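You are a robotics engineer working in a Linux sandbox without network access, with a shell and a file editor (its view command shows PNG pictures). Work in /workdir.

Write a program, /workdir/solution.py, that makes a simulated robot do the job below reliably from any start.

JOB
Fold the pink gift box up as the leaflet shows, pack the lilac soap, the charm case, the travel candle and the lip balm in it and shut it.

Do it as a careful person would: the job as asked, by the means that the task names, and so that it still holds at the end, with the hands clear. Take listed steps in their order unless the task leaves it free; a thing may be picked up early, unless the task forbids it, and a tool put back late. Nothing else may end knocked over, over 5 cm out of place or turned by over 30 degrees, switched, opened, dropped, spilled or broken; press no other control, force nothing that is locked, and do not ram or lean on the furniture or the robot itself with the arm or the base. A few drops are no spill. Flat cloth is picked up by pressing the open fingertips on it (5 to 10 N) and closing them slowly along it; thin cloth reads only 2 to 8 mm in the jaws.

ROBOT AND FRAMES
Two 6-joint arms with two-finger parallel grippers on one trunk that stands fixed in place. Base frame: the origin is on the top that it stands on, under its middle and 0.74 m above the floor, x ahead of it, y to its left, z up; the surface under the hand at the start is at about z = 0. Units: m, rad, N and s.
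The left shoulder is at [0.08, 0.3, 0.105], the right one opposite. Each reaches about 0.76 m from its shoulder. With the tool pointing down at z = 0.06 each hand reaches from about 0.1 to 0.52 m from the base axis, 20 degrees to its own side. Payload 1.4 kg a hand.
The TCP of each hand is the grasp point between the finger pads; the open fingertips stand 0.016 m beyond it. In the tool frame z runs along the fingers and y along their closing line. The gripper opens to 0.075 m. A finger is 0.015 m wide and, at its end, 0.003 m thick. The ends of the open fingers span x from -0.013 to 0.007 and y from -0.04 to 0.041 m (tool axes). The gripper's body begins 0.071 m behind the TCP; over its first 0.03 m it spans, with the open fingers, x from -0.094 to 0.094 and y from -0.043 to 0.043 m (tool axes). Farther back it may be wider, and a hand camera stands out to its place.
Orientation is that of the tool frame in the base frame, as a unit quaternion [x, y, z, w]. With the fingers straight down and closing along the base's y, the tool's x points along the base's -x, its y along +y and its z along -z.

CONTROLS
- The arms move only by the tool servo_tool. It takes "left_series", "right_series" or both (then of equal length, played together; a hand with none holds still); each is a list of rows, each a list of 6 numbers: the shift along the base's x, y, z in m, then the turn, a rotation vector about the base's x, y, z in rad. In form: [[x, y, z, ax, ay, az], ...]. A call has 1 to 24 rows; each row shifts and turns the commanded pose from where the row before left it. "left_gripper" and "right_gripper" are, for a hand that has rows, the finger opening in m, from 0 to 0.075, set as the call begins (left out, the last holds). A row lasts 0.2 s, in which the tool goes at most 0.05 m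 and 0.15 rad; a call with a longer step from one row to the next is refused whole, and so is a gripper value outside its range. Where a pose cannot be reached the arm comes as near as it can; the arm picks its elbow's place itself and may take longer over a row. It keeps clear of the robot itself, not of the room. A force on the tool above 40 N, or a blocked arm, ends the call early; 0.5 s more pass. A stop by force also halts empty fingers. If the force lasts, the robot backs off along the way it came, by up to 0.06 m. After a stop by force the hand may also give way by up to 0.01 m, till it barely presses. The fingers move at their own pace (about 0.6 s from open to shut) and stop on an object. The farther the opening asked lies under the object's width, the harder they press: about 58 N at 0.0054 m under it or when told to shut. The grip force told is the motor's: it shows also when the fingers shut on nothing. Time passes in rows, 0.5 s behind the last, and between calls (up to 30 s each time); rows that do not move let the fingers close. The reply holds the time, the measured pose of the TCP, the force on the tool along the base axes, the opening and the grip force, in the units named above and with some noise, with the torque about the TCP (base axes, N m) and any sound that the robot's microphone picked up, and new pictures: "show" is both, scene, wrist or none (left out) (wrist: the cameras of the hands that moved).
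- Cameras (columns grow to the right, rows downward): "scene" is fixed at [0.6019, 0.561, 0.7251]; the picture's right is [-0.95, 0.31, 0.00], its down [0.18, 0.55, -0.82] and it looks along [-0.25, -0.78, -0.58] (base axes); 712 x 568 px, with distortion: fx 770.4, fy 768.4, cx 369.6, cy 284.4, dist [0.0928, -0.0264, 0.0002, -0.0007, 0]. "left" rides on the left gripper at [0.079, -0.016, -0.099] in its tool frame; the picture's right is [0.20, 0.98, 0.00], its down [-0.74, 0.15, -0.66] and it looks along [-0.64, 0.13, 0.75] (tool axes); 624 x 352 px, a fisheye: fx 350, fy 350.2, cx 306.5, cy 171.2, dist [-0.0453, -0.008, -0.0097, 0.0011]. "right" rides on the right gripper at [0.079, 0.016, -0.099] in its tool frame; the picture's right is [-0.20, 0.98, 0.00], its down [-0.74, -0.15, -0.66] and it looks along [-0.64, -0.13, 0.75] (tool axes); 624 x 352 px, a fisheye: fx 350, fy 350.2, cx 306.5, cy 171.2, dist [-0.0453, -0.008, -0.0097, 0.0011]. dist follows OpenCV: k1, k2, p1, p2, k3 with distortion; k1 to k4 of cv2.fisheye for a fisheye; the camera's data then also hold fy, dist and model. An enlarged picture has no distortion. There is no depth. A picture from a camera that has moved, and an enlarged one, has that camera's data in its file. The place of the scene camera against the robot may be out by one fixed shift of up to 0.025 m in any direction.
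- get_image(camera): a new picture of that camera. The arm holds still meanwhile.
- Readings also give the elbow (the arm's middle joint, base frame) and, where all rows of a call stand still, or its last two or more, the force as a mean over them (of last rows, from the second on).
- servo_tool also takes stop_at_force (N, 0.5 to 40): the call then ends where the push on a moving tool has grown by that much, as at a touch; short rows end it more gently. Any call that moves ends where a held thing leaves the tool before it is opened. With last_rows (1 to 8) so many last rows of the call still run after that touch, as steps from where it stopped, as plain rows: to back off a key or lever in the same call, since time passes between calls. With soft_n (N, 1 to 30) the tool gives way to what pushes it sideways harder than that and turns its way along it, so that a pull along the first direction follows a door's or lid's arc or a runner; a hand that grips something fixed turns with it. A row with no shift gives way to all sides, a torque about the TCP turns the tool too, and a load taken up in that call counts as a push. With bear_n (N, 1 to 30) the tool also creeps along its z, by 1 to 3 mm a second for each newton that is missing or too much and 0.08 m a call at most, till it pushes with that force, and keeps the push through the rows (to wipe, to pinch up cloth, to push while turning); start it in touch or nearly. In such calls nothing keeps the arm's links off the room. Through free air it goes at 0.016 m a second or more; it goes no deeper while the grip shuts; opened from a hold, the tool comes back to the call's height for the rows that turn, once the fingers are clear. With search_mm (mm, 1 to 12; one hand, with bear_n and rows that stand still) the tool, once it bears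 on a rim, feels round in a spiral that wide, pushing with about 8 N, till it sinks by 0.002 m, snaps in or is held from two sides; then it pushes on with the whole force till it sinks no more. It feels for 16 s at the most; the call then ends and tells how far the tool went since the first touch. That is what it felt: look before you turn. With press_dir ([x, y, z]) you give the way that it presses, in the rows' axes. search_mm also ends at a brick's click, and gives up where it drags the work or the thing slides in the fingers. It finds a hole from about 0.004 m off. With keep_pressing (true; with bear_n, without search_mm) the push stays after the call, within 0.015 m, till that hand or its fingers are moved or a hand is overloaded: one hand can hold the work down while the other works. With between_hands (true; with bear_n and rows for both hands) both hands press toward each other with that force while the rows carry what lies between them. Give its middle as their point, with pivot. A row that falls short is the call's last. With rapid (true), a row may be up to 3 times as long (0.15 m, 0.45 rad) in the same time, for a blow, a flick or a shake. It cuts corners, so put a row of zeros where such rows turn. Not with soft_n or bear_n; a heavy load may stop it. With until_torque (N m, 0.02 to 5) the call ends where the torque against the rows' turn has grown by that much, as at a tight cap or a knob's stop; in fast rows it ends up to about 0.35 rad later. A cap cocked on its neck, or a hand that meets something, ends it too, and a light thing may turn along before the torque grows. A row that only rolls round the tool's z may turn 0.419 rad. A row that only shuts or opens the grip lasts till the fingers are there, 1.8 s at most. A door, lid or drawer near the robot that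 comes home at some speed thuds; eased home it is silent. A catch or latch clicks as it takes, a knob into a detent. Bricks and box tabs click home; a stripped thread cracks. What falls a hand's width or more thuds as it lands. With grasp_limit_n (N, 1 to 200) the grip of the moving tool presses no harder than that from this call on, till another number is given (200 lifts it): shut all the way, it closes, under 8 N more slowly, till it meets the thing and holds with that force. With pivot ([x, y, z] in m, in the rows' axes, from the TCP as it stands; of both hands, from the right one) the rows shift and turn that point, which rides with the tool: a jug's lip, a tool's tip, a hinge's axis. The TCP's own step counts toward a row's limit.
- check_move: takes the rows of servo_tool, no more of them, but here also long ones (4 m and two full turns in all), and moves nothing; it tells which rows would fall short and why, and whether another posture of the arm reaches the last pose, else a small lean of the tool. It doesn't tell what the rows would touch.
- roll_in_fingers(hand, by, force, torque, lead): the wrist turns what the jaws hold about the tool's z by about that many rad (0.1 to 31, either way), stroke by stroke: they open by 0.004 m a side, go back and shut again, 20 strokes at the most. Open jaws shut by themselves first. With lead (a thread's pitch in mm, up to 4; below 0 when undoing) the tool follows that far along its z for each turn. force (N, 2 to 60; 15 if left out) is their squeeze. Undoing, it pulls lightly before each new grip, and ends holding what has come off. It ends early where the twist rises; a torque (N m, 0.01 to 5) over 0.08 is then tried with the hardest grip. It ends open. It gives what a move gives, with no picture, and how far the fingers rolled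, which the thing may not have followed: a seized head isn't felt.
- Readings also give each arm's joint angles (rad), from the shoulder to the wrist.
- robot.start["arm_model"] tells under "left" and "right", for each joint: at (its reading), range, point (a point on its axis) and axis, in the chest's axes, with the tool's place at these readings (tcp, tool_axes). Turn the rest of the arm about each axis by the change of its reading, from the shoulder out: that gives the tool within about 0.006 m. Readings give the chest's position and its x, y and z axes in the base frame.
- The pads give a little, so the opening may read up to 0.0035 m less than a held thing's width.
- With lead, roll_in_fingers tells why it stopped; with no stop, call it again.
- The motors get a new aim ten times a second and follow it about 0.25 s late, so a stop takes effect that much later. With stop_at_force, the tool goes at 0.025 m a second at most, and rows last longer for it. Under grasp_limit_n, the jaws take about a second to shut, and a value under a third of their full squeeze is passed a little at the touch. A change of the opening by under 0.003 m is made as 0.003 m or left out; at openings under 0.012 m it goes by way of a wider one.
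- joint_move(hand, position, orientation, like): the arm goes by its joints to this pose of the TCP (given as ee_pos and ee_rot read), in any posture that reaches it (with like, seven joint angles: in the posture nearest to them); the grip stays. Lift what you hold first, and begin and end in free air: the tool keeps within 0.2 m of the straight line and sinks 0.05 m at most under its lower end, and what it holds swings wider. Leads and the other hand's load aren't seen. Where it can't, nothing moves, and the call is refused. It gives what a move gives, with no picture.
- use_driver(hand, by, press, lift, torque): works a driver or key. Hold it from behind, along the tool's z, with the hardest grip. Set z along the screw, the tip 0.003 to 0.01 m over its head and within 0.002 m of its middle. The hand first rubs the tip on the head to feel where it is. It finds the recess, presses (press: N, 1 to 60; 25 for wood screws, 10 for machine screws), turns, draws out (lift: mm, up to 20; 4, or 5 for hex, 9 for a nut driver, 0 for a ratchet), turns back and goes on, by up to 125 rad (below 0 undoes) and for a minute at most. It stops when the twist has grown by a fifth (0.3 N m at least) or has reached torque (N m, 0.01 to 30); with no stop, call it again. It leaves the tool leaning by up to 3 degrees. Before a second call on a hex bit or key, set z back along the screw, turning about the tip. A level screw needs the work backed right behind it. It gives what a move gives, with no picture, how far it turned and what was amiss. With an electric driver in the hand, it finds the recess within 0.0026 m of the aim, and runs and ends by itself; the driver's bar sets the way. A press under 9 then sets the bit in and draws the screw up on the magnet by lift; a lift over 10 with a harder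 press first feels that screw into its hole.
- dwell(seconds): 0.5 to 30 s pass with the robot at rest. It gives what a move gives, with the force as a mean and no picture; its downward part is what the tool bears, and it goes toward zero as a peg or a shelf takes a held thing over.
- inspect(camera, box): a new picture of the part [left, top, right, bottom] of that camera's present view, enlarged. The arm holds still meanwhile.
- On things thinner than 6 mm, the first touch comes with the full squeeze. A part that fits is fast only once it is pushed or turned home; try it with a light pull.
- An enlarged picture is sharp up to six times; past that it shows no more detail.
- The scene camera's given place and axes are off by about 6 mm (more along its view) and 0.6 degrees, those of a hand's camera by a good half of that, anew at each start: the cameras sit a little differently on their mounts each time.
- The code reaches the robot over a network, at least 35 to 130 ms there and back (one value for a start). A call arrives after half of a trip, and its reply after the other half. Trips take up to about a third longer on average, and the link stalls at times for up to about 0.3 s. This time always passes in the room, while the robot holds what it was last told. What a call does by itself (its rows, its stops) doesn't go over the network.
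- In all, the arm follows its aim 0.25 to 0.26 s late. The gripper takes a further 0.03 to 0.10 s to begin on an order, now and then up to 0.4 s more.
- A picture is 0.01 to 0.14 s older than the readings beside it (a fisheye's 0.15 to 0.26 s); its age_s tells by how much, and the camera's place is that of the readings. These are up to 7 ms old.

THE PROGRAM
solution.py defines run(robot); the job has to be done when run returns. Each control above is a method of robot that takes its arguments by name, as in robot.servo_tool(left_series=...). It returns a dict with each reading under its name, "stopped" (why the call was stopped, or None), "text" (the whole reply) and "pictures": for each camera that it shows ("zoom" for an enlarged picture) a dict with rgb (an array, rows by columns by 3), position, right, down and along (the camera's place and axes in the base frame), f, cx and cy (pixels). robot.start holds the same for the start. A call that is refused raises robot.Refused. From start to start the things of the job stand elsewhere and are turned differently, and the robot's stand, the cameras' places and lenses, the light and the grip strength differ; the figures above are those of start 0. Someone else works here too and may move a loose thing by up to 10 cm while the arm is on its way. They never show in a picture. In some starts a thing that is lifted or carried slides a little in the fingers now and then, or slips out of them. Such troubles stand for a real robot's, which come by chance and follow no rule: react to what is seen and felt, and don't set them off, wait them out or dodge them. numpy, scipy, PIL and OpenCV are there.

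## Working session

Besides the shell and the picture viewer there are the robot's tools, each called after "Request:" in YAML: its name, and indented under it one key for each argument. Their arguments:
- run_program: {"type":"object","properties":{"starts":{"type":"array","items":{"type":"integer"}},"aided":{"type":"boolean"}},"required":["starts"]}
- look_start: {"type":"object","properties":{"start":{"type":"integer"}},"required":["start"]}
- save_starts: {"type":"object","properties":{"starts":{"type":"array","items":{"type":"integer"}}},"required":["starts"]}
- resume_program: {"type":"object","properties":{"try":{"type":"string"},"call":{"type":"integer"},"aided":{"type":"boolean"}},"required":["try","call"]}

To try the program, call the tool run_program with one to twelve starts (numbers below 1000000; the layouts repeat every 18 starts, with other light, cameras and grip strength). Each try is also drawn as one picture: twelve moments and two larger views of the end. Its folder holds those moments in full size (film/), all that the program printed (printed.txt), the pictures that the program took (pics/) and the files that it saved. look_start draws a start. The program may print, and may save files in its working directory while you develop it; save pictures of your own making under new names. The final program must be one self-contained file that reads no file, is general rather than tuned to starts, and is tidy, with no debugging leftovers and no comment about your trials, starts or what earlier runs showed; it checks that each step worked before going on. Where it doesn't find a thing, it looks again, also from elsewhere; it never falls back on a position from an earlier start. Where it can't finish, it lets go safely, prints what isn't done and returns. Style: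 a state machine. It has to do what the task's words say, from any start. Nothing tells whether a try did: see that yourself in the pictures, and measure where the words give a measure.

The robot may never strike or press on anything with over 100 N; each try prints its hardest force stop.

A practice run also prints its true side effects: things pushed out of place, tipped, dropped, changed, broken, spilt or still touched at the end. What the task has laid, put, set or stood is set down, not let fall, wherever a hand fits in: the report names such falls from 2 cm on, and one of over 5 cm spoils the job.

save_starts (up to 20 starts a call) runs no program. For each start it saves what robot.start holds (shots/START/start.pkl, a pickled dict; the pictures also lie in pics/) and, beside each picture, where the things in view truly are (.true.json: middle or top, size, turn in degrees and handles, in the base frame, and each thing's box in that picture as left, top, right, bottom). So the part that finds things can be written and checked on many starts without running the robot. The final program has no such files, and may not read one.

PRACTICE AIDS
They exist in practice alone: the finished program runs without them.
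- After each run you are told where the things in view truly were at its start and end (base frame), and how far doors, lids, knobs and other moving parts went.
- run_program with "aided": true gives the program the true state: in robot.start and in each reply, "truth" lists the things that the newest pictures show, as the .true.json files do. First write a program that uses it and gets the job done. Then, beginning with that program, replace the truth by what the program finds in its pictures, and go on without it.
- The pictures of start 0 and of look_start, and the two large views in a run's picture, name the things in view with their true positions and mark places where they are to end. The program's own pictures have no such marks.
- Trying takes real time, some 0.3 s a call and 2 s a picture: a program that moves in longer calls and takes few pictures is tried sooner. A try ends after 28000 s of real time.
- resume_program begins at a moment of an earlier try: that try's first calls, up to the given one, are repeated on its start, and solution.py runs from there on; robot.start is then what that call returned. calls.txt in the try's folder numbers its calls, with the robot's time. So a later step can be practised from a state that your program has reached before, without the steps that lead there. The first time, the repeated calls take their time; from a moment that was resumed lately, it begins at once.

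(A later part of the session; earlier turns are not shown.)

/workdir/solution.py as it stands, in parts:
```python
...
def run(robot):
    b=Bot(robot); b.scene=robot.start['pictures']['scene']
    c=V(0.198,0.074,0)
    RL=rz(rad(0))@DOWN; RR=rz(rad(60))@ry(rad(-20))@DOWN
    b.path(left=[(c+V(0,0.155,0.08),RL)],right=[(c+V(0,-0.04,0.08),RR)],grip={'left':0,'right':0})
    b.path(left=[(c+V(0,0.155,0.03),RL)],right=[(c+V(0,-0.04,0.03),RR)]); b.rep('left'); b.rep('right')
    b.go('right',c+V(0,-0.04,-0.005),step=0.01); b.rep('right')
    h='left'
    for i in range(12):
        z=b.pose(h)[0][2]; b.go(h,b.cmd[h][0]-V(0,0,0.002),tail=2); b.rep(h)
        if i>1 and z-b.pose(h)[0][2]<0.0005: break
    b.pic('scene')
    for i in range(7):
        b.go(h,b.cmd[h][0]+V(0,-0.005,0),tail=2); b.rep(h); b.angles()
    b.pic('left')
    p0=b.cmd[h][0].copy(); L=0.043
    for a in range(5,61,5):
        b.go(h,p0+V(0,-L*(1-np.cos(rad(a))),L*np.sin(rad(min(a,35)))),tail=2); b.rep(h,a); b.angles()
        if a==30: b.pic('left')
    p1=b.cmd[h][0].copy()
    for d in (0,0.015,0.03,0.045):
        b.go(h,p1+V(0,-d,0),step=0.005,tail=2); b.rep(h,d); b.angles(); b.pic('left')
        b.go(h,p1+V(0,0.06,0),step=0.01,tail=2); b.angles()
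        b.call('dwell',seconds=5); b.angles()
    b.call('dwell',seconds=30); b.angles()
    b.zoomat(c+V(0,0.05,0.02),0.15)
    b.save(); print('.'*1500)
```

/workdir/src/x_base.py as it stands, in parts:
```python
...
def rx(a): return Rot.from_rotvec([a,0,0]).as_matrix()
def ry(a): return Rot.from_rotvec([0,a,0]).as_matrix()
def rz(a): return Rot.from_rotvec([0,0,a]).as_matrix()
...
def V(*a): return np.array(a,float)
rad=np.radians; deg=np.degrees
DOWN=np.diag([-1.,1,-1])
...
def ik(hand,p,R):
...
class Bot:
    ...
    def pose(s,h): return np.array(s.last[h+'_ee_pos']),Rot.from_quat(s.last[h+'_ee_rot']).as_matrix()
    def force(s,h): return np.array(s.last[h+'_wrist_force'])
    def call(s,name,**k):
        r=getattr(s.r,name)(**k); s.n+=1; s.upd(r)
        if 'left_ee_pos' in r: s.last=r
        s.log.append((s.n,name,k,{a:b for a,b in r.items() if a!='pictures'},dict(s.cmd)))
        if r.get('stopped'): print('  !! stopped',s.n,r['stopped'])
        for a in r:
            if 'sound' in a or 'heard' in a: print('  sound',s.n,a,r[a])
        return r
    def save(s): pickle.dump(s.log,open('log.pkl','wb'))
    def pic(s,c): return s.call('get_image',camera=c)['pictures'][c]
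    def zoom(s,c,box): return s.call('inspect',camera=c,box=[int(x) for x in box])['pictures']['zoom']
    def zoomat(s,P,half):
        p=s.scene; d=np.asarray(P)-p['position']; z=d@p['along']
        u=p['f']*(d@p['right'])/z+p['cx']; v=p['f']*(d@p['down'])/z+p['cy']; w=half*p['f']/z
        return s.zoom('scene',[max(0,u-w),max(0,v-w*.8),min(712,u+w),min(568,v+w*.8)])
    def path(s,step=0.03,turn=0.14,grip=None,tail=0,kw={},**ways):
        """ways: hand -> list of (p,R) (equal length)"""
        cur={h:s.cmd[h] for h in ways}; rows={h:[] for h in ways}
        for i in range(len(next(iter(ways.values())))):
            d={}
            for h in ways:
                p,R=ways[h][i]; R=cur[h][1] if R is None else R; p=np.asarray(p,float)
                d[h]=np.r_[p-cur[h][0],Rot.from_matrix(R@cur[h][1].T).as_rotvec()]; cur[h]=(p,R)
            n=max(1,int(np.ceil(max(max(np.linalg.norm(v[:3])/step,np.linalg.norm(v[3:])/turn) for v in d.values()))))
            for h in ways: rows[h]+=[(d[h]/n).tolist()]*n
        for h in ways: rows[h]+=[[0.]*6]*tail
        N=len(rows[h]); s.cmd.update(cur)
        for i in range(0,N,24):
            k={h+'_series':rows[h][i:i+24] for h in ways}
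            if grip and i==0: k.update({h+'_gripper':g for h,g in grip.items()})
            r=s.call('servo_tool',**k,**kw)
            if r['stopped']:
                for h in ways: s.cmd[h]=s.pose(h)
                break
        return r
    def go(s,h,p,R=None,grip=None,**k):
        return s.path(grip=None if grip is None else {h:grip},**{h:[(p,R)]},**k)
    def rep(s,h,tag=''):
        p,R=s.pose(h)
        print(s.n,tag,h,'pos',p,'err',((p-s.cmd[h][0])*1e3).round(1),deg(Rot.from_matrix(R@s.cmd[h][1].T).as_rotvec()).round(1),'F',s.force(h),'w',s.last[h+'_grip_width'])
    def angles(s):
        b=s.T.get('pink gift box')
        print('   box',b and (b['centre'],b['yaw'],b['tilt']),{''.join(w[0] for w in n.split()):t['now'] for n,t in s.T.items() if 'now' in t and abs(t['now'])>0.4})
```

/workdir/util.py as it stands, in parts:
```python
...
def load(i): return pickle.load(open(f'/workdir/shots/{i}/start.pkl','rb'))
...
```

Request:
run_program:
  starts: [15]
  aided: true

```text
start 15: the program ran to its end; ended at 121 s after 53 calls; force stops 0; side effects: pamper box is still touched; picture: runs/006_start15/film.png
truly, at the start (base frame, m): pink gift box middle [0.198, 0.074, 0.002], turned 91.0 degrees; lilac soap middle [0.235, -0.197, 0.013], turned -100.0 degrees; pink gift box inside top [0.197, 0.074, 0.003], turned 91.0 degrees; charm case middle [0.198, -0.108, 0.015], turned -169.0 degrees; travel candle middle [0.369, 0.265, 0.014], turned 104.0 degrees; lip balm middle [0.21, 0.448, 0.012], turned -155.0 degrees; pink gift box right front ear middle [0.286, 0.189, 0.002], turned to -0.0 degrees (shut 90.0, open 0.0); pink gift box inner wall middle [0.336, 0.078, 0.002], turned to 0.0 degrees (shut 90.0, open 0.0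); pink gift box right side middle [0.196, 0.187, 0.002], turned to 0.0 degrees (shut 90.0, open 0.0); pink gift box wall top middle [0.311, 0.077, 0.002], turned to -0.0 degrees (shut 90.0, open 0.0); pink gift box front wall middle [0.287, 0.076, 0.002], turned to -0.0 degrees (shut 90.0, open 0.0); pink gift box left front ear middle [0.291, -0.036, 0.002], turned to -0.0 degrees (shut 90.0, open 0.0); pink gift box right back ear middle [0.108, 0.185, 0.002], turned to 0.0 degrees (shut 90.0, open 0.0); pink gift box left side middle [0.201, -0.039, 0.002], turned to 0.0 degrees (shut 90.0, open 0.0); pink gift box back wall middle [0.11, 0.072, 0.002], turned to -0.0 degrees (shut 90.0, open 0.0); pink gift box left back ear middle [0.113, -0.041, 0.002], turned to 0.0 degrees (shut 90.0, open 0.0)
truly, at the end (base frame, m): pink gift box middle [0.2, 0.077, 0.002], turned 91.0 degrees; lilac soap middle [0.235, -0.197, 0.013], turned -100.0 degrees; pink gift box inside top [0.198, 0.077, 0.003], turned 91.0 degrees; charm case middle [0.198, -0.108, 0.015], turned -169.0 degrees; travel candle middle [0.369, 0.265, 0.014], turned 104.0 degrees; lip balm middle [0.21, 0.448, 0.012], turned -155.0 degrees; pink gift box right side middle [0.197, 0.19, 0.002], turned to 1.0 degrees (shut 90.0, open 0.0); pink gift box left side middle [0.203, -0.036, 0.002], turned to 0.1 degrees (shut 90.0, open 0.0); pink gift box back wall middle [0.112, 0.075, 0.002], turned to 0.1 degrees (shut 90.0, open 0.0); pink gift box front wall middle [0.288, 0.079, 0.002], turned to 0.0 degrees (shut 90.0, open 0.0); pink gift box right front ear middle [0.287, 0.192, 0.002], turned to -0.0 degrees (shut 90.0, open 0.0); pink gift box left back ear middle [0.115, -0.038, 0.002],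 turned to 0.1 degrees (shut 90.0, open 0.0); pink gift box right back ear middle [0.109, 0.188, 0.002], turned to 0.0 degrees (shut 90.0, open 0.0); pink gift box left front ear middle [0.293, -0.034, 0.002], turned to -0.0 degrees (shut 90.0, open 0.0); pink gift box wall top middle [0.313, 0.08, 0.002], turned to -0.0 degrees (shut 90.0, open 0.0); pink gift box inner wall middle [0.337, 0.081, 0.002], turned to -0.0 degrees (shut 90.0, open 0.0)
truly, parts that move: pink gift box right front ear turns from 90 (shut) to 0 (open) degrees: -0 at the start, -0 to -0 on the way, -0 at the end; pink gift box inner wall turns from 90 (shut) to 0 (open) degrees: 0 at the start, 0 to 0 on the way, -0 at the end; pink gift box right side turns from 90 (shut) to 0 (open) degrees: 0 at the start, 0 to 1.2 on the way, 1 at the end; pink gift box wall top turns from 90 (shut) to 0 (open) degrees: -0 at the start, -0 to -0 on the way, -0 at the end; pink gift box front wall turns from 90 (shut) to 0 (open) degrees: -0 at the start, -0 to -0 on the way, 0 at the end; pink gift box left front ear turns from 90 (shut) to 0 (open) degrees: -0 at the start, -0 to -0 on the way, -0 at the end; pink gift box right back ear turns from 90 (shut) to 0 (open) degrees: 0 at the start, 0 to 0 on the way, 0 at the end; pink gift box left side turns from 90 (shut) to 0 (open) degrees: 0 at the start, 0 to 0.1 on the way, 0.1 at the end
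1 -0.4] w 0.0
   box ([0.199, 0.075, 0.002], 91.0, 0) {'rs': 1.1}
   box ([0.199, 0.075, 0.002], 91.0, 0) {'rs': 1.1}
   box ([0.199, 0.075, 0.002], 91.0, 0) {'rs': 1.1}
40 0.015 left pos [0.1965 0.163  0.0333] err [-1.5  5.5 -1.4] [ 0.9  0.2 -0.2] F [ 0.1  1.3 -0.5] w 0.0
   box ([0.199, 0.076, 0.002], 91.0, 0) {'rs': 1.1}
   box ([0.199, 0.076, 0.002], 91.0, 0) {'rs': 1.1}
   box ([0.199, 0.076, 0.002], 91.0, 0) {'rs': 1.1}
44 0.03 left pos [0.1967 0.1476 0.0337] err [-1.3  5.1 -1. ] [ 0.7  0.1 -0.2] F [-0.2  1.3  0.1] w 0.0
   box ([0.199, 0.076, 0.002], 91.0, 0) {'rs': 1.1}
   box ([0.199, 0.076, 0.002], 91.0, 0) {'rs': 1.1}
   box ([0.199, 0.076, 0.002], 91.0, 0) {'rs': 1.1}
48 0.045 left pos [0.1965 0.1421 0.0336] err [-1.5 14.6 -1.1] [ 0.8  0.2 -0.2] F [-0.2  0.6 -0.3] w 0.0
   box ([0.199, 0.076, 0.002], 91.0, 0) {'rs': 1.0}
   box ([0.199, 0.076, 0.002], 91.0, 0) {'rs': 1.0}
   box ([0.199, 0.076, 0.002], 91.0, 0) {'rs': 1.0}
   box ([0.2, 0.077, 0.002], 91.0, 0) {'rs': 1.0}
.........................................................................................................................................................................................................................................................................................................................................................................................................................................................................................................................................................................................................................................................................................................................................................................................................................................................................................................................................................................................................................................................................................................................................................................................................................................................................................................................................................................................................................................................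...................................................................................................
```

```bash
cd /workdir; head -40 runs/006_start15/printed.txt | cut -c1-120; cat > show.py <<'EOF'
import sys,glob,cv2,numpy as np
# show.py run [cols] [width] [sel...]
r=sorted(glob.glob('/workdir/runs/*'))[-1] if sys.argv[1]=='.' else sorted(glob.glob(f'/workdir/runs/{sys.argv[1]}*'))[-1]
cols=int(sys.argv[2]); W=int(sys.argv[3])
f=[x for x in sorted(glob.glob(r+'/pics/*.png'),key=lambda s:int(s.split('/')[-1].split('_')[0])) if '/000_' not in x]
if len(sys.argv)>5: f=[x for x in f if sys.argv[5] in x]
if len(sys.argv)>4:
    s=eval('np.s_['+sys.argv[4]+']'); f=[f[i] for i in s] if isinstance(s,tuple) else f[s]
z=[]
H=max(int(W*cv2.imread(x).shape[0]/cv2.imread(x).shape[1]) for x in f)
for x in f:
    a=cv2.imread(x); a=cv2.resize(a,(W,int(W*a.shape[0]/a.shape[1])),interpolation=cv2.INTER_AREA); a=(255*(a/255.)**0.8).astype(np.uint8)
    o=np.zeros((H,W,3),np.uint8); o[:len(a)]=a; cv2.putText(o,x.split('/')[-1][:-4],(4,16),0,0.55,(0,255,255),1); o[:,-1]=255; o[-1]=255; z.append(o)
while len(z)%cols: z.append(z[0]*0)
cv2.imwrite('/workdir/tmp/a.png',np.vstack([np.hstack(z[k:k+cols]) for k in range(0,len(z),cols)])); print(r,len(f))
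EOF
python3 show.py . 3 500 0,1,2,3,-2,-1
```

```text
2  left pos [0.1996 0.2279 0.0323] err [ 1.6 -1.1  2.3] [-0.6 -0.2 -0.1] F [ 0.3 -0.2  0.4] w 0.0
2  right pos [0.1967 0.0372 0.0358] err [-1.3  3.2  5.8] [ 0.8  0.1 -0.2] F [ 0.2 -1.1  1. ] w 0.0
3  right pos [0.1965 0.0354 0.0235] err [-1.5  1.4 28.5] [ 1.1 -0.1 -0.3] F [-1.7 -3.8 18.6] w 0.0
4  left pos [0.1991 0.228  0.0303] err [ 1.1 -1.   2.3] [-0.6 -0.1 -0.2] F [ 0.1  0.9 -0.4] w 0.0
5  left pos [0.1995 0.2278 0.0284] err [ 1.5 -1.2  2.4] [-0.5  0.  -0.1] F [ 1.3 -0.9  1.1] w 0.0
6  left pos [0.1994 0.2279 0.027 ] err [ 1.4 -1.1  3. ] [-0.5 -0.1 -0.1] F [-0.4  0.1  0.8] w 0.0
7  left pos [0.1996 0.2278 0.0251] err [ 1.6 -1.2  3.1] [-0.6 -0.1 -0.1] F [0.  0.3 0.9] w 0.0
8  left pos [0.1994 0.2276 0.0225] err [ 1.4 -1.4  2.5] [-0.5  0.  -0.1] F [ 0.2 -0.2  0.8] w 0.0
9  left pos [0.1997 0.2277 0.0206] err [ 1.7 -1.3  2.6] [-0.6 -0.1 -0.1] F [0.2 1.1 1. ] w 0.0
10  left pos [0.1996 0.2275 0.0191] err [ 1.6 -1.5  3.1] [-0.5 -0.1 -0.1] F [0.3 0.8 1.6] w 0.0
11  left pos [0.1995 0.228  0.017 ] err [ 1.5 -1.   3. ] [-0.5 -0.1 -0.1] F [-0.2  0.2  0.5] w 0.0
12  left pos [0.1997 0.2277 0.0159] err [ 1.7 -1.3  3.9] [-0.6 -0.2 -0.1] F [0.3 0.3 5.5] w 0.0
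13  left pos [0.1998 0.2279 0.0158] err [ 1.8 -1.1  5.8] [-0.6 -0.2 -0.1] F [0.6 0.  7.5] w 0.0
15  left pos [0.1995 0.2264 0.0157] err [1.5 2.4 5.7] [ 0.  -0.5 -0.2] F [-0.4  2.3  7.5] w 0.0
   box ([0.198, 0.075, 0.002], 91.0, 0) {}
16  left pos [0.1993 0.2256 0.0156] err [1.3 6.6 5.6] [ 1.  -0.6 -0.3] F [0.5 3.6 7. ] w 0.0
   box ([0.199, 0.075, 0.002], 91.0, 0) {}
17  left pos [0.1993 0.2249 0.0155] err [ 1.3 10.9  5.5] [ 2.3 -0.7 -0.5] F [-0.1  4.2  7.5] w 0.0
   box ([0.199, 0.075, 0.002], 91.0, 0) {}
18  left pos [0.1991 0.224  0.0154] err [ 1.1 15.   5.4] [ 3.6 -0.6 -0.7] F [0.4 4.5 7.1] w 0.0
   box ([0.199, 0.075, 0.002], 91.0, 0) {}
19  left pos [0.199  0.2233 0.0152] err [ 1.  19.3  5.2] [ 4.7 -0.7 -0.9] F [1.4 5.9 7.8] w 0.0
   box ([0.199, 0.075, 0.002], 91.0, 0) {}
20  left pos [0.199  0.2226 0.015 ] err [ 1.  23.6  5. ] [ 6.  -0.8 -1. ] F [1.  6.9 8.1] w 0.0
   box ([0.199, 0.075, 0.002], 91.0, 0) {}
21  left pos [0.1984 0.2196 0.0149] err [ 0.4 25.6  4.9] [ 6.4 -0.7 -1. ] F [0.6 6.  6.2] w 0.0
   box ([0.199, 0.075, 0.002], 91.0, 0) {}
23 5 left pos [0.197  0.2145 0.0156] err [-1.  20.7  1.9] [ 5.5 -0.5 -0.9] F [0.8 4.4 4.6] w 0.0
   box ([0.199, 0.075, 0.002], 91.0, 0) {}
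24 10 left pos [0.1935 0.2043 0.0164] err [-4.5 11.  -1.1] [ 2.7  0.7 -0.5] F [-0.2  3.4 -0.6] w 0.0
   box ([0.199, 0.075, 0.002], 91.0, 0) {}
25 15 left pos [0.1935 0.2041 0.0178] err [-4.5 11.6 -3.3] [ 2.6  0.8 -0.6] F [-0.8  2.7 -1.5] w 0.0
   box ([0.199, 0.075, 0.002], 91.0, 0) {'rs': 1.2}
26 20 left pos [0.1939 0.1988 0.0222] err [-4.1  7.4 -2.5] [ 1.7  1.  -0.5] F [ 1.   2.  -0.4] w 0.0
   box ([0.199, 0.075, 0.002], 91.0, 0) {'rs': 1.1}
27 25 left pos [0.1972 0.1954 0.0253] err [-0.8  5.4 -2.9] [ 1.3  0.5 -0.3] F [ 0.5 -0.3 -0.7] w 0.0
   box ([0.199, 0.075, 0.002], 91.0, 0) {'rs': 1.1}
28 30 left pos [0.1985 0.192  0.0277] err [ 0.5  3.8 -3.8] [ 1.1  0.2 -0.2] F [-0.2 -0.1 -0.5] w 0.0
   box ([0.199, 0.075, 0.002], 91.0, 0) {'rs': 1.1}
30 35 left pos [0.198  0.1905 0.0308] err [ 0.   4.3 -3.9] [ 1.1  0.2 -0.2] F [ 0.1  0.6 -0.8] w 0.0
/workdir/runs/006_start15 6
```

View /workdir/tmp/a.png

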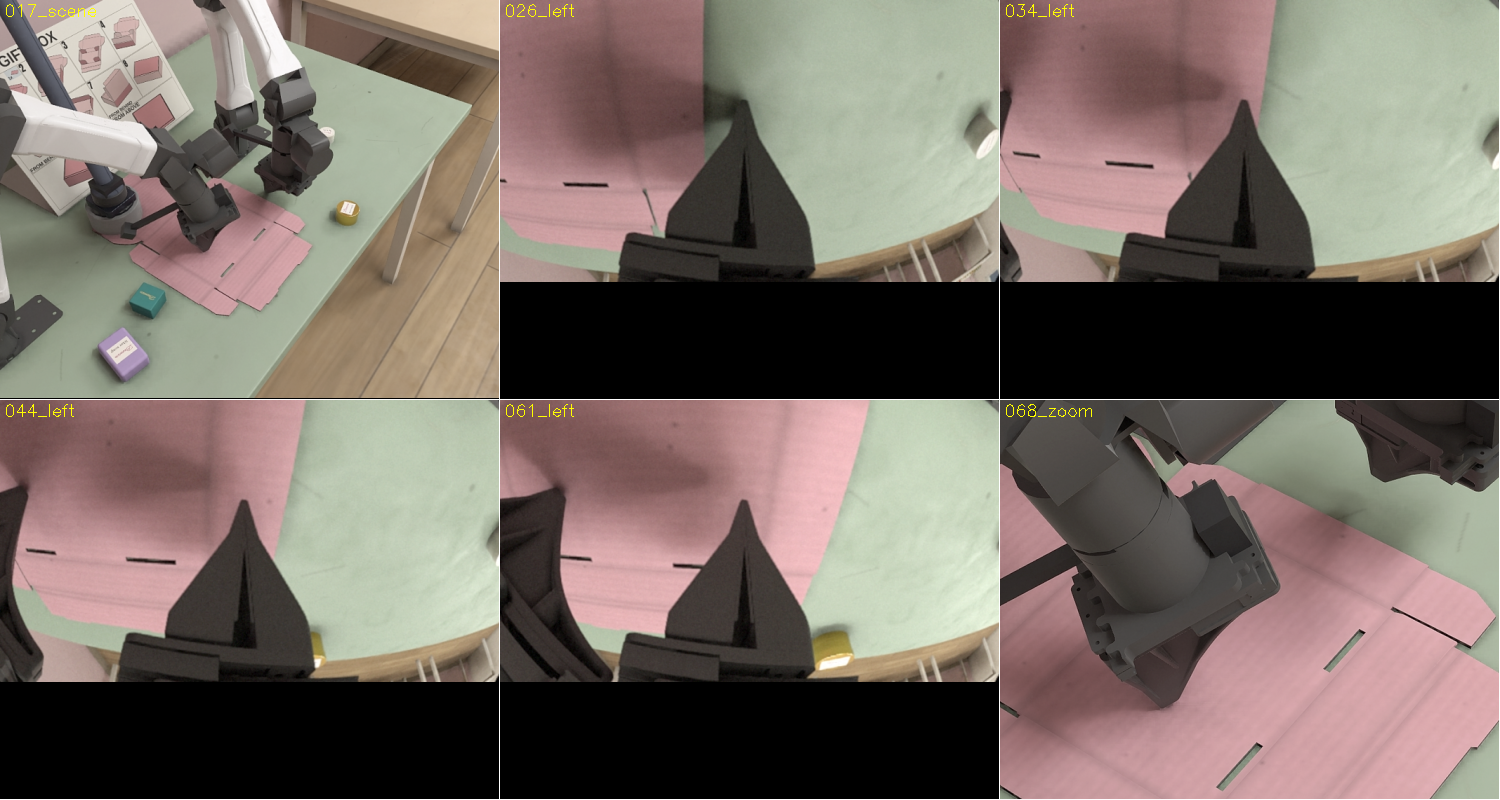

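```bash
cd /workdir; cat > exp/e3.py <<'EOF'
def run(robot):
    b=Bot(robot); b.scene=robot.start['pictures']['scene']
    c=V(0.198,0.074,0)
    RL=rx(rad(-45))@DOWN; RR=rz(rad(60))@ry(rad(-25))@DOWN
    off=RL@V(0,0.039,0.016); print(off,ik('left',c+V(0,0.145,0.0)-off,RL))
    b.path(left=[(c+V(0,0.145,0.06)-off,RL)],right=[(c+V(0,-0.05,0.08),RR)],grip={'left':0.075,'right':0})
    b.path(left=[(c+V(0,0.145,0.01)-off,RL)],right=[(c+V(0,-0.05,0.03),RR)]); b.rep('left'); b.rep('right')
    b.go('right',c+V(0,-0.05,-0.005),step=0.01); b.rep('right')
    h='left'
    for i in range(14):
        z=b.pose(h)[0][2]; b.go(h,b.cmd[h][0]-V(0,0,0.002),tail=2); b.rep(h)
        if i>1 and b.force(h)[2]>2.5: break
    b.go(h,b.cmd[h][0]+V(0,0,0.002),tail=2); b.rep(h)
    b.pic('scene');b.zoom('left',[330,80,480,230])
    for i in range(5):
        b.go(h,b.cmd[h][0]+V(0,-0.005,0),tail=2); b.rep(h); b.angles()
    b.zoom('left',[330,80,480,230])
    p0=b.cmd[h][0].copy(); L=0.043
    for a in range(5,61,5):
        b.go(h,p0+V(0,-L*(1-np.cos(rad(a))),L*np.sin(rad(min(a,45)))),tail=2); b.rep(h,a); b.angles()
        if a in(15,30): b.zoom('left',[330,80,480,230])
    b.pic('left')
    b.zoomat(c+V(0,0.05,0.02),0.15)
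    b.save()
EOF
cat >> src/x_base.py <<'EOF'
import builtins
_f=open('out.txt','w')
def print(*a): builtins.print(*a,file=_f,flush=True)
EOF
cat > out <<'EOF'
#!/bin/bash
cat $(ls -d /workdir/runs/*|tail -1)/out.txt | cut -c1-${1:-150}
EOF
chmod +x out
./mk src/x_base.py exp/e3.py
```

```text
(no output)
```

Request:
run_program:
  starts: [15]
  aided: true

```text
start 15: the program ran to its end; ended at 46 s after 42 calls; force stops 0; side effects: pamper box is still touched; picture: runs/007_start15/film.png
truly, at the start (base frame, m): pink gift box middle [0.198, 0.074, 0.002], turned 91.0 degrees; lilac soap middle [0.235, -0.197, 0.013], turned -100.0 degrees; pink gift box inside top [0.197, 0.074, 0.003], turned 91.0 degrees; charm case middle [0.198, -0.108, 0.015], turned -169.0 degrees; travel candle middle [0.369, 0.265, 0.014], turned 104.0 degrees; lip balm middle [0.21, 0.448, 0.012], turned -155.0 degrees; pink gift box right front ear middle [0.286, 0.189, 0.002], turned to -0.0 degrees (shut 90.0, open 0.0); pink gift box inner wall middle [0.336, 0.078, 0.002], turned to 0.0 degrees (shut 90.0, open 0.0); pink gift box right side middle [0.196, 0.187, 0.002], turned to 0.0 degrees (shut 90.0, open 0.0); pink gift box wall top middle [0.311, 0.077, 0.002], turned to -0.0 degrees (shut 90.0, open 0.0); pink gift box front wall middle [0.287, 0.076, 0.002], turned to -0.0 degrees (shut 90.0, open 0.0); pink gift box left front ear middle [0.291, -0.036, 0.002], turned to -0.0 degrees (shut 90.0, open 0.0); pink gift box right back ear middle [0.108, 0.185, 0.002], turned to 0.0 degrees (shut 90.0, open 0.0); pink gift box left side middle [0.201, -0.039, 0.002], turned to 0.0 degrees (shut 90.0, open 0.0); pink gift box back wall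 middle [0.11, 0.072, 0.002], turned to -0.0 degrees (shut 90.0, open 0.0); pink gift box left back ear middle [0.113, -0.041, 0.002], turned to 0.0 degrees (shut 90.0, open 0.0)
truly, at the end (base frame, m): pink gift box middle [0.198, 0.074, 0.002], turned 91.0 degrees; lilac soap middle [0.235, -0.197, 0.013], turned -100.0 degrees; pink gift box inside top [0.197, 0.074, 0.003], turned 91.0 degrees; charm case middle [0.198, -0.108, 0.015], turned -169.0 degrees; travel candle middle [0.369, 0.265, 0.014], turned 104.0 degrees; lip balm middle [0.21, 0.448, 0.012], turned -155.0 degrees; pink gift box left side middle [0.201, -0.039, 0.002], turned to 0.0 degrees (shut 90.0, open 0.0); pink gift box back wall middle [0.11, 0.072, 0.002], turned to 0.0 degrees (shut 90.0, open 0.0); pink gift box front wall middle [0.287, 0.077, 0.002], turned to 0.0 degrees (shut 90.0, open 0.0); pink gift box left back ear middle [0.114, -0.041, 0.002], turned to 0.0 degrees (shut 90.0, open 0.0); pink gift box right side middle [0.196, 0.188, 0.002], turned to 0.0 degrees (shut 90.0, open 0.0); pink gift box left front ear middle [0.291, -0.036, 0.002], turned to 0.0 degrees (shut 90.0, open 0.0); pink gift box wall top middle [0.312, 0.077, 0.002], turned to -0.0 degrees (shut 90.0, open 0.0); pink gift box right front ear middle [0.286, 0.19, 0.002], turned to -0.0 degrees (shut 90.0, open 0.0); pink gift box right back ear middle [0.108, 0.185, 0.002], turned to 0.0 degrees (shut 90.0, open 0.0); pink gift box inner wall middle [0.336, 0.078, 0.002], turned to -0.0 degrees (shut 90.0, open 0.0)
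truly, parts that move: pink gift box right front ear turns from 90 (shut) to 0 (open) degrees: -0 at the start, -0 to -0 on the way, -0 at the end; pink gift box inner wall turns from 90 (shut) to 0 (open) degrees: 0 at the start, 0 to 0 on the way, -0 at the end; pink gift box right side turns from 90 (shut) to 0 (open) degrees: 0 at the start, 0 to 0 on the way, 0 at the end; pink gift box wall top turns from 90 (shut) to 0 (open) degrees: -0 at the start, -0 to -0 on the way, -0 at the end; pink gift box front wall turns from 90 (shut) to 0 (open) degrees: -0 at the start, -0 to -0 on the way, 0 at the end; pink gift box left front ear turns from 90 (shut) to 0 (open) degrees: -0 at the start, -0 to -0 on the way, 0 at the end; pink gift box right back ear turns from 90 (shut) to 0 (open) degrees: 0 at the start, 0 to 0 on the way, 0 at the end; pink gift box left side turns from 90 (shut) to 0 (open) degrees: 0 at the start, 0 to 0 on the way, 0 at the end
```

```bash
cd /workdir; ./out; python3 show.py . 4 400
```

```text
[ 0.      0.0163 -0.0389] (array([ 0.1112, -0.1572,  2.5362,  0.8731, -0.7792,  0.1567]), np.float64(0.5177539124235389))
2  left pos [0.2001 0.2044 0.079 ] err [ 2.1  1.7 30.1] [ 0.7 -0.3 -0.2] F [ 0.9 -0.4  0.8] w 0.075
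2  right pos [0.1973 0.0258 0.0609] err [-0.7  1.8 30.9] [ 0.8  0.2 -0.1] F [ 0.6 -0.3  1.2] w 0.0
3  right pos [0.1974 0.0256 0.0252] err [-0.6  1.6 30.2] [ 0.6  0.2 -0.2] F [ 0.1 -0.1  0.9] w 0.0
4  left pos [0.2    0.2045 0.079 ] err [ 2.   1.8 32.1] [ 0.7 -0.2 -0.2] F [1.9 0.3 1.9] w 0.075
5  left pos [0.2    0.2045 0.079 ] err [ 2.   1.8 34.1] [ 0.7 -0.2 -0.2] F [ 1.8 -0.1  2.4] w 0.075
6  left pos [0.2    0.2044 0.079 ] err [ 2.   1.7 36.1] [ 0.7 -0.2 -0.2] F [ 1.5 -0.7  1.1] w 0.075
7  left pos [0.2    0.2044 0.0789] err [ 2.   1.7 38. ] [ 0.7 -0.2 -0.2] F [ 2.  -0.6  1.9] w 0.075
8  left pos [0.2    0.2044 0.0789] err [ 2.   1.7 40. ] [ 0.7 -0.2 -0.2] F [ 1.4 -0.5  2.1] w 0.075
9  left pos [0.1999 0.2044 0.0789] err [ 1.9  1.7 42. ] [ 0.7 -0.1 -0.1] F [ 2.3 -0.3  1.6] w 0.075
10  left pos [0.1999 0.2044 0.0789] err [ 1.9  1.7 44. ] [ 0.7 -0.1 -0.1] F [ 1.4 -1.2  1.8] w 0.075
11  left pos [0.1999 0.2044 0.0789] err [ 1.9  1.7 46. ] [ 0.7 -0.1 -0.1] F [ 2.8 -0.2  1.8] w 0.075
12  left pos [0.1999 0.2044 0.0789] err [ 1.9  1.7 48. ] [ 0.7 -0.1 -0.1] F [ 2.9 -0.3  1.5] w 0.075
13  left pos [0.1999 0.2047 0.0788] err [ 1.9  2.  49.9] [ 0.7 -0.1  0. ] F [ 1.5 -1.2  1.3] w 0.075
14  left pos [0.2    0.2047 0.0788] err [ 2.   2.  51.9] [ 0.6 -0.1  0. ] F [ 1.4 -1.   0.9] w 0.075
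15  left pos [0.2    0.2047 0.0788] err [ 2.   2.  53.9] [ 0.6 -0.1  0. ] F [ 1.8 -0.5  1.7] w 0.075
16  left pos [0.2    0.2047 0.0788] err [ 2.   2.  55.9] [ 0.6 -0.1  0. ] F [ 1.6 -0.4  0.7] w 0.075
17  left pos [0.2    0.2047 0.0788] err [ 2.   2.  57.9] [ 0.6 -0.1  0. ] F [ 1.1 -0.5  1.8] w 0.075
18  left pos [0.1997 0.2046 0.079 ] err [ 1.7  1.9 56.1] [0.6 0.  0. ] F [ 2.  -0.3  0.2] w 0.075
21  left pos [0.1999 0.2011 0.0794] err [ 1.9  3.4 56.5] [ 0.6  0.  -0.3] F [1.  1.6 0.4] w 0.075
   box ([0.198, 0.074, 0.002], 91.0, 0) {}
22  left pos [0.2    0.1961 0.0796] err [ 2.   3.4 56.7] [ 0.7 -0.1 -0.2] F [0.9 0.4 0.4] w 0.075
   box ([0.198, 0.074, 0.002], 91.0, 0) {}
23  left pos [0.2    0.1904 0.0792] err [ 2.   2.7 56.3] [ 0.7 -0.1 -0.2] F [0.7 0.7 0.2] w 0.075
   box ([0.198, 0.074, 0.002], 91.0, 0) {}
24  left pos [0.2002 0.1858 0.0792] err [ 2.2  3.1 56.3] [ 0.7 -0.1 -0.2] F [0.6 0.7 0.4] w 0.075
   box ([0.198, 0.074, 0.002], 91.0, 0) {}
25  left pos [0.2008 0.1803 0.0797] err [ 2.8  2.6 56.8] [ 0.6 -0.  -0.1] F [1.1 1.3 0.1] w 0.075
   box ([0.198, 0.074, 0.002], 91.0, 0) {}
27 5 left pos [0.1999 0.1802 0.081 ] err [ 1.9  2.6 54.4] [ 0.6 -0.1 -0.1] F [0.7 0.3 0.5] w 0.075
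   box ([0.198, 0.074, 0.002], 91.0, 0) {}
28 10 left pos [0.1974 0.1796 0.0824] err [-0.6  2.5 52. ] [ 0.6  0.5 -0.1] F [ 0.7  0.8 -1.7] w 0.075
   box ([0.198, 0.074, 0.002], 91.0, 0) {}
29 15 left pos [0.1977 0.1788 0.0865] err [-0.3  2.5 52.5] [ 0.6  0.3 -0.2] F [ 1.   0.5 -0.7] w 0.075
   box ([0.198, 0.074, 0.002], 91.0, 0) {}
31 20 left pos [0.1973 0.1781 0.0894] err [-0.7  3.  51.8] [ 0.6  0.2 -0.2] F [ 0.1  0.6 -0.6] w 0.075
   box ([0.198, 0.074, 0.002], 91.0, 0) {}
32 25 left pos [0.1976 0.1768 0.0933] err [-0.4  3.1 52.2] [ 0.6  0.2 -0.2] F [-0.6  1.3 -1.1] w 0.075
   box ([0.198, 0.074, 0.002], 91.0, 0) {}
33 30 left pos [0.1971 0.1755 0.0962] err [-0.9  3.5 51.8] [ 0.6  0.2 -0.2] F [-0.1 -0.4 -1.6] w 0.075
   box ([0.198, 0.074, 0.002], 91.0, 0) {}
35 35 left pos [0.1977 0.1732 0.0991] err [-0.3  3.2 51.5] [ 0.4  0.3 -0.2] F [-0.3 -0.1 -0.4] w 0.075
   box ([0.198, 0.074, 0.002], 91.0, 0) {}
36 40 left pos [0.1983 0.1713 0.1023] err [ 0.3  3.6 51.8] [ 0.4  0.2 -0.2] F [ 0.5  0.9 -0.9] w 0.075
   box ([0.198, 0.074, 0.002], 91.0, 0) {}
37 45 left pos [0.1981 0.1681 0.1052] err [ 0.1  3.  51.9] [ 0.4  0.3 -0.2] F [ 0.2  0.4 -1. ] w 0.075
   box ([0.198, 0.074, 0.002], 91.0, 0) {}
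38 50 left pos [0.1967 0.165  0.1063] err [-1.3  2.6 53. ] [ 0.3  0.8 -0.2] F [-0.1  1.3  0.2] w 0.075
   box ([0.198, 0.074, 0.002], 91.0, 0) {}
39 55 left pos [0.1966 0.1618 0.1077] err [-1.4  2.4 54.4] [ 0.2  0.7 -0.2] F [-0.2  0.5 -0.7] w 0.075
   box ([0.198, 0.074, 0.002], 91.0, 0) {}
40 60 left pos [0.1977 0.1582 0.1085] err [-0.3  2.  55.2] [ 0.1  0.4 -0.2] F [ 1.3  0.6 -1. ] w 0.075
   box ([0.198, 0.074, 0.002], 91.0, 0) {}
/workdir/runs/007_start15 7
```

View /workdir/tmp/a.png

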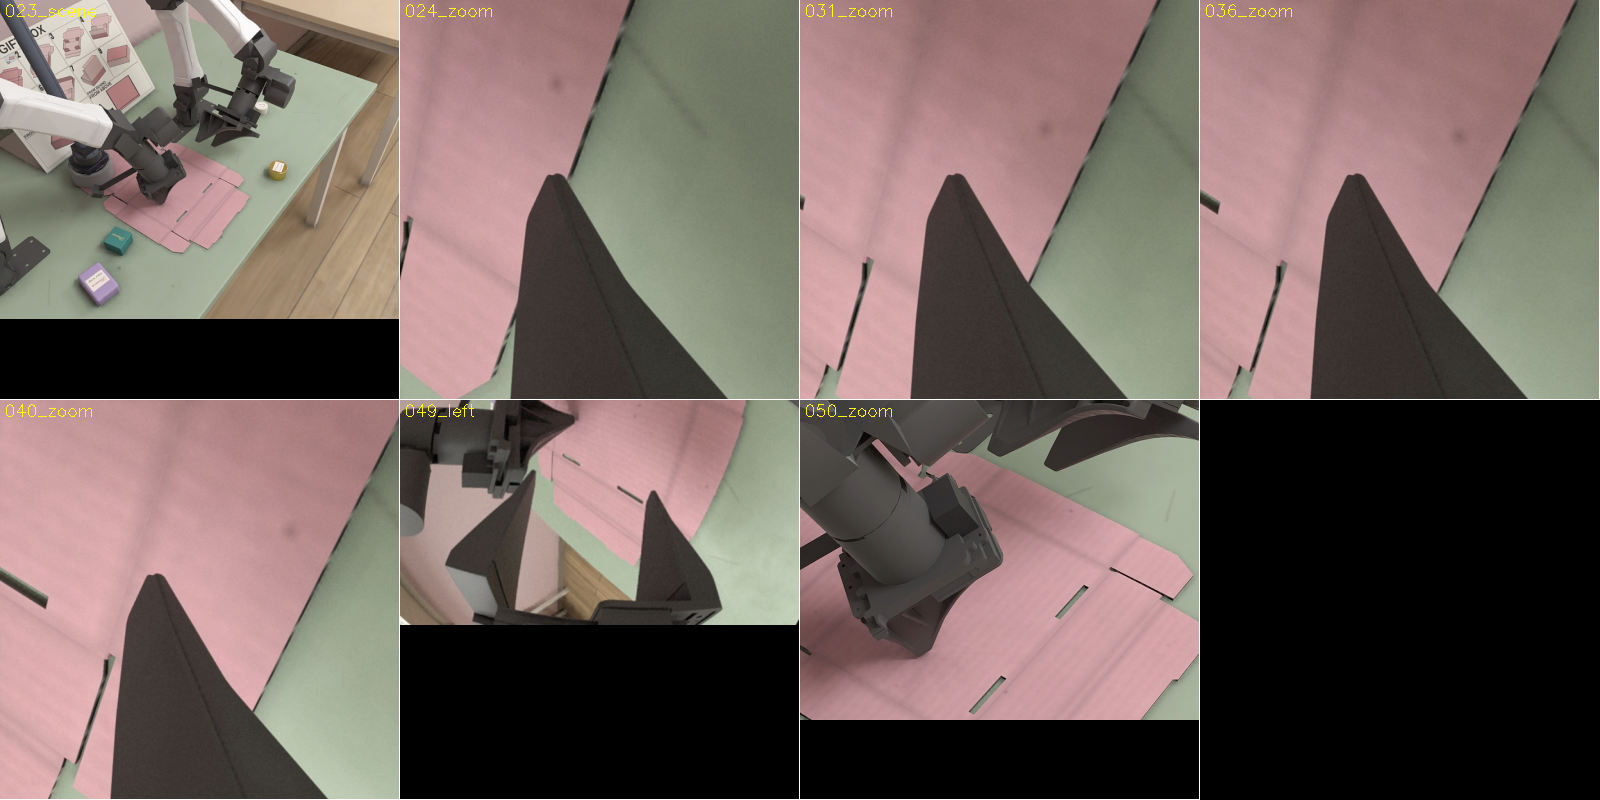

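```bash
cd /workdir; python3 -c "
import pickle
L=pickle.load(open('runs/007_start15/log.pkl','rb'))
std=('clock','ee_pos','ee_rot','wrist_force','moment','grip_width','grasp_force','joint angles','elbow:','chest','joints allow')
for e in L[:5]+L[20:22]:
    print(e[0],[l for l in e[3]['text'].split('\n') if not any(s in l[:22] for s in std)],e[3].get('left_joint angles'))
L=pickle.load(open('runs/006_start15/log.pkl','rb'))
for e in L[47:48]:
    print(e[0],[l for l in e[3]['text'].split('\n') if not any(s in l[:22] for s in std)],e[3].get('left_joint angles'))
"
```

```text
1 [] [-0.112, -0.264, 0.0, 2.351, 1.173, 0.803, -0.161]
2 ["left hand out of reach, approached as far as the arm can: row 1 (row 1: the arm would meet the robot's body; short by 0.004 m and 0.0 rad)"] [-0.112, -0.241, 0.0, 2.414, 1.073, 0.803, -0.159]
3 [] [-0.112, -0.241, 0.0, 2.416, 1.073, 0.803, -0.159]
4 ['left_mean force: [1.82, -0.28, 1.43]', 'right_mean force: [-0.13, 0.36, 1.01]'] [-0.112, -0.241, 0.0, 2.416, 1.073, 0.803, -0.159]
5 ['left_mean force: [1.67, -0.34, 2.03]', 'right_mean force: [-0.42, 0.31, 0.76]'] [-0.112, -0.241, 0.0, 2.416, 1.073, 0.803, -0.159]
21 ['left_mean force: [1.37, 1.24, 0.5]', 'right_mean force: [-0.5, -0.1, 2.98]'] [-0.093, -0.244, 0.0, 2.417, 1.063, 0.801, -0.134]
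22 ['left_mean force: [0.88, 1.23, 0.47]', 'right_mean force: [-0.32, -0.45, 2.7]'] [-0.066, -0.255, 0.0, 2.423, 1.042, 0.799, -0.098]
48 ['left hand out of reach, approached as far as the arm can: row 20 (row 20: the arm would meet the other arm; short by 0.005 m and 0.0 rad)'] [0.724, -0.042, 0.0, 2.239, 0.955, 1.578, 0.721]
```

```bash
cd /workdir; python3 - <<'EOF'
s=open('src/x_base.py').read()
s=s.replace("            if r['stopped']:\n                for h in ways: s.cmd[h]=s.pose(h)","            if r['stopped'] or 'out of reach' in r['text']:\n                for h in ways: s.cmd[h]=s.pose(h)")
s=s.replace("""        for a in r:
            if 'sound' in a or 'heard' in a: print('  sound',s.n,a,r[a])
""","""        if name in('servo_tool','dwell','joint_move'):
            for l in r['text'].split('\\n'):
                if not any(w in l[:22] for w in ('clock','ee_pos','ee_rot','wrist_force','moment','grip_width','grasp_force','joint angles','elbow:','chest','joints allow','mean force')): print('  >>',s.n,l)
""")
open('src/x_base.py','w').write(s)
s=open('exp/e3.py').read()
s=s.replace("    c=V(0.198,0.074,0)\n","""    R=rz(0.7)@DOWN
    b.path(right=[(V(0.2,0.0,0.1),R),(V(0.24,0.074,0.05),R),(V(0.24,0.074,0.01),R),(V(0.34,0.074,0.01),R),(V(0.325,0.074,0.01),R),(V(0.325,0.074,0.08),R)],grip={'right':0},step=0.015)
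    c=V(*b.T['pink gift box']['centre'][:2],0); b.angles()
""")
s=s.replace("    b.pic('left')\n","""    p1=b.cmd[h][0].copy()
    for d in (0,0.015,0.03,0.045):
        b.go(h,p1+V(0,-d,0),step=0.005,tail=2); b.rep(h,d); b.angles(); b.pic('left')
        b.go(h,p1+V(0,0.06,0),step=0.01,tail=2); b.angles()
        b.call('dwell',seconds=5); b.angles()
    b.call('dwell',seconds=30); b.angles()
""").replace("-0.05,","-0.08,")
open('exp/e3.py','w').write(s)
EOF
./mk src/x_base.py exp/e3.py
```

```text
(no output)
```

Request:
run_program:
  starts: [15]
  aided: true

```text
start 15: the program ran to its end; ended at 125 s after 52 calls; force stops 0; side effects: pamper box is still touched; picture: runs/008_start15/film.png
truly, at the start (base frame, m): pink gift box middle [0.198, 0.074, 0.002], turned 91.0 degrees; lilac soap middle [0.235, -0.197, 0.013], turned -100.0 degrees; pink gift box inside top [0.197, 0.074, 0.003], turned 91.0 degrees; charm case middle [0.198, -0.108, 0.015], turned -169.0 degrees; travel candle middle [0.369, 0.265, 0.014], turned 104.0 degrees; lip balm middle [0.21, 0.448, 0.012], turned -155.0 degrees; pink gift box right front ear middle [0.286, 0.189, 0.002], turned to -0.0 degrees (shut 90.0, open 0.0); pink gift box inner wall middle [0.336, 0.078, 0.002], turned to 0.0 degrees (shut 90.0, open 0.0); pink gift box right side middle [0.196, 0.187, 0.002], turned to 0.0 degrees (shut 90.0, open 0.0); pink gift box wall top middle [0.311, 0.077, 0.002], turned to -0.0 degrees (shut 90.0, open 0.0); pink gift box front wall middle [0.287, 0.076, 0.002], turned to -0.0 degrees (shut 90.0, open 0.0); pink gift box left front ear middle [0.291, -0.036, 0.002], turned to -0.0 degrees (shut 90.0, open 0.0); pink gift box right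 back ear middle [0.108, 0.185, 0.002], turned to 0.0 degrees (shut 90.0, open 0.0); pink gift box left side middle [0.201, -0.039, 0.002], turned to 0.0 degrees (shut 90.0, open 0.0); pink gift box back wall middle [0.11, 0.072, 0.002], turned to -0.0 degrees (shut 90.0, open 0.0); pink gift box left back ear middle [0.113, -0.041, 0.002], turned to 0.0 degrees (shut 90.0, open 0.0)
truly, at the end (base frame, m): pink gift box middle [0.253, 0.083, 0.002], turned 91.0 degrees; lilac soap middle [0.235, -0.197, 0.013], turned -100.0 degrees; pink gift box inside top [0.251, 0.083, 0.003], turned 91.0 degrees; charm case middle [0.198, -0.108, 0.015], turned -169.0 degrees; travel candle middle [0.369, 0.265, 0.014], turned 104.0 degrees; lip balm middle [0.21, 0.448, 0.012], turned -155.0 degrees; pink gift box left side middle [0.254, -0.03, 0.002], turned to 0.1 degrees (shut 90.0, open 0.0); pink gift box right side middle [0.251, 0.196, 0.002], turned to -0.0 degrees (shut 90.0, open 0.0); pink gift box left back ear middle [0.167, -0.031, 0.002], turned to 0.1 degrees (shut 90.0, open 0.0); pink gift box left front ear middle [0.345, -0.029, 0.002], turned to 0.1 degrees (shut 90.0, open 0.0); pink gift box right back ear middle [0.164, 0.194, 0.002], turned to 0.1 degrees (shut 90.0, open 0.0); pink gift box right front ear middle [0.342, 0.197, 0.002], turned to 0.1 degrees (shut 90.0, open 0.0); pink gift box back wall middle [0.165, 0.082, 0.002], turned to 0.1 degrees (shut 90.0, open 0.0); pink gift box front wall middle [0.341, 0.084, 0.002], turned to 0.0 degrees (shut 90.0, open 0.0); pink gift box wall top middle [0.366, 0.084, 0.002], turned to 0.1 degrees (shut 90.0, open 0.0); pink gift box inner wall middle [0.39, 0.085, 0.002], turned to 0.0 degrees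 (shut 90.0, open 0.0)
truly, parts that move: pink gift box right front ear turns from 90 (shut) to 0 (open) degrees: -0 at the start, -0 to 0.2 on the way, 0.1 at the end; pink gift box inner wall turns from 90 (shut) to 0 (open) degrees: 0 at the start, 0 to 0 on the way, 0 at the end; pink gift box right side turns from 90 (shut) to 0 (open) degrees: 0 at the start, 0 to 0.1 on the way, -0 at the end; pink gift box wall top turns from 90 (shut) to 0 (open) degrees: -0 at the start, -0 to 0.1 on the way, 0.1 at the end; pink gift box front wall turns from 90 (shut) to 0 (open) degrees: -0 at the start, -0 to -0 on the way, 0 at the end; pink gift box left front ear turns from 90 (shut) to 0 (open) degrees: -0 at the start, -0 to 0.2 on the way, 0.1 at the end; pink gift box right back ear turns from 90 (shut) to 0 (open) degrees: 0 at the start, 0 to 0.1 on the way, 0.1 at the end; pink gift box left side turns from 90 (shut) to 0 (open) degrees: 0 at the start, 0 to 0.1 on the way, 0.1 at the end
```

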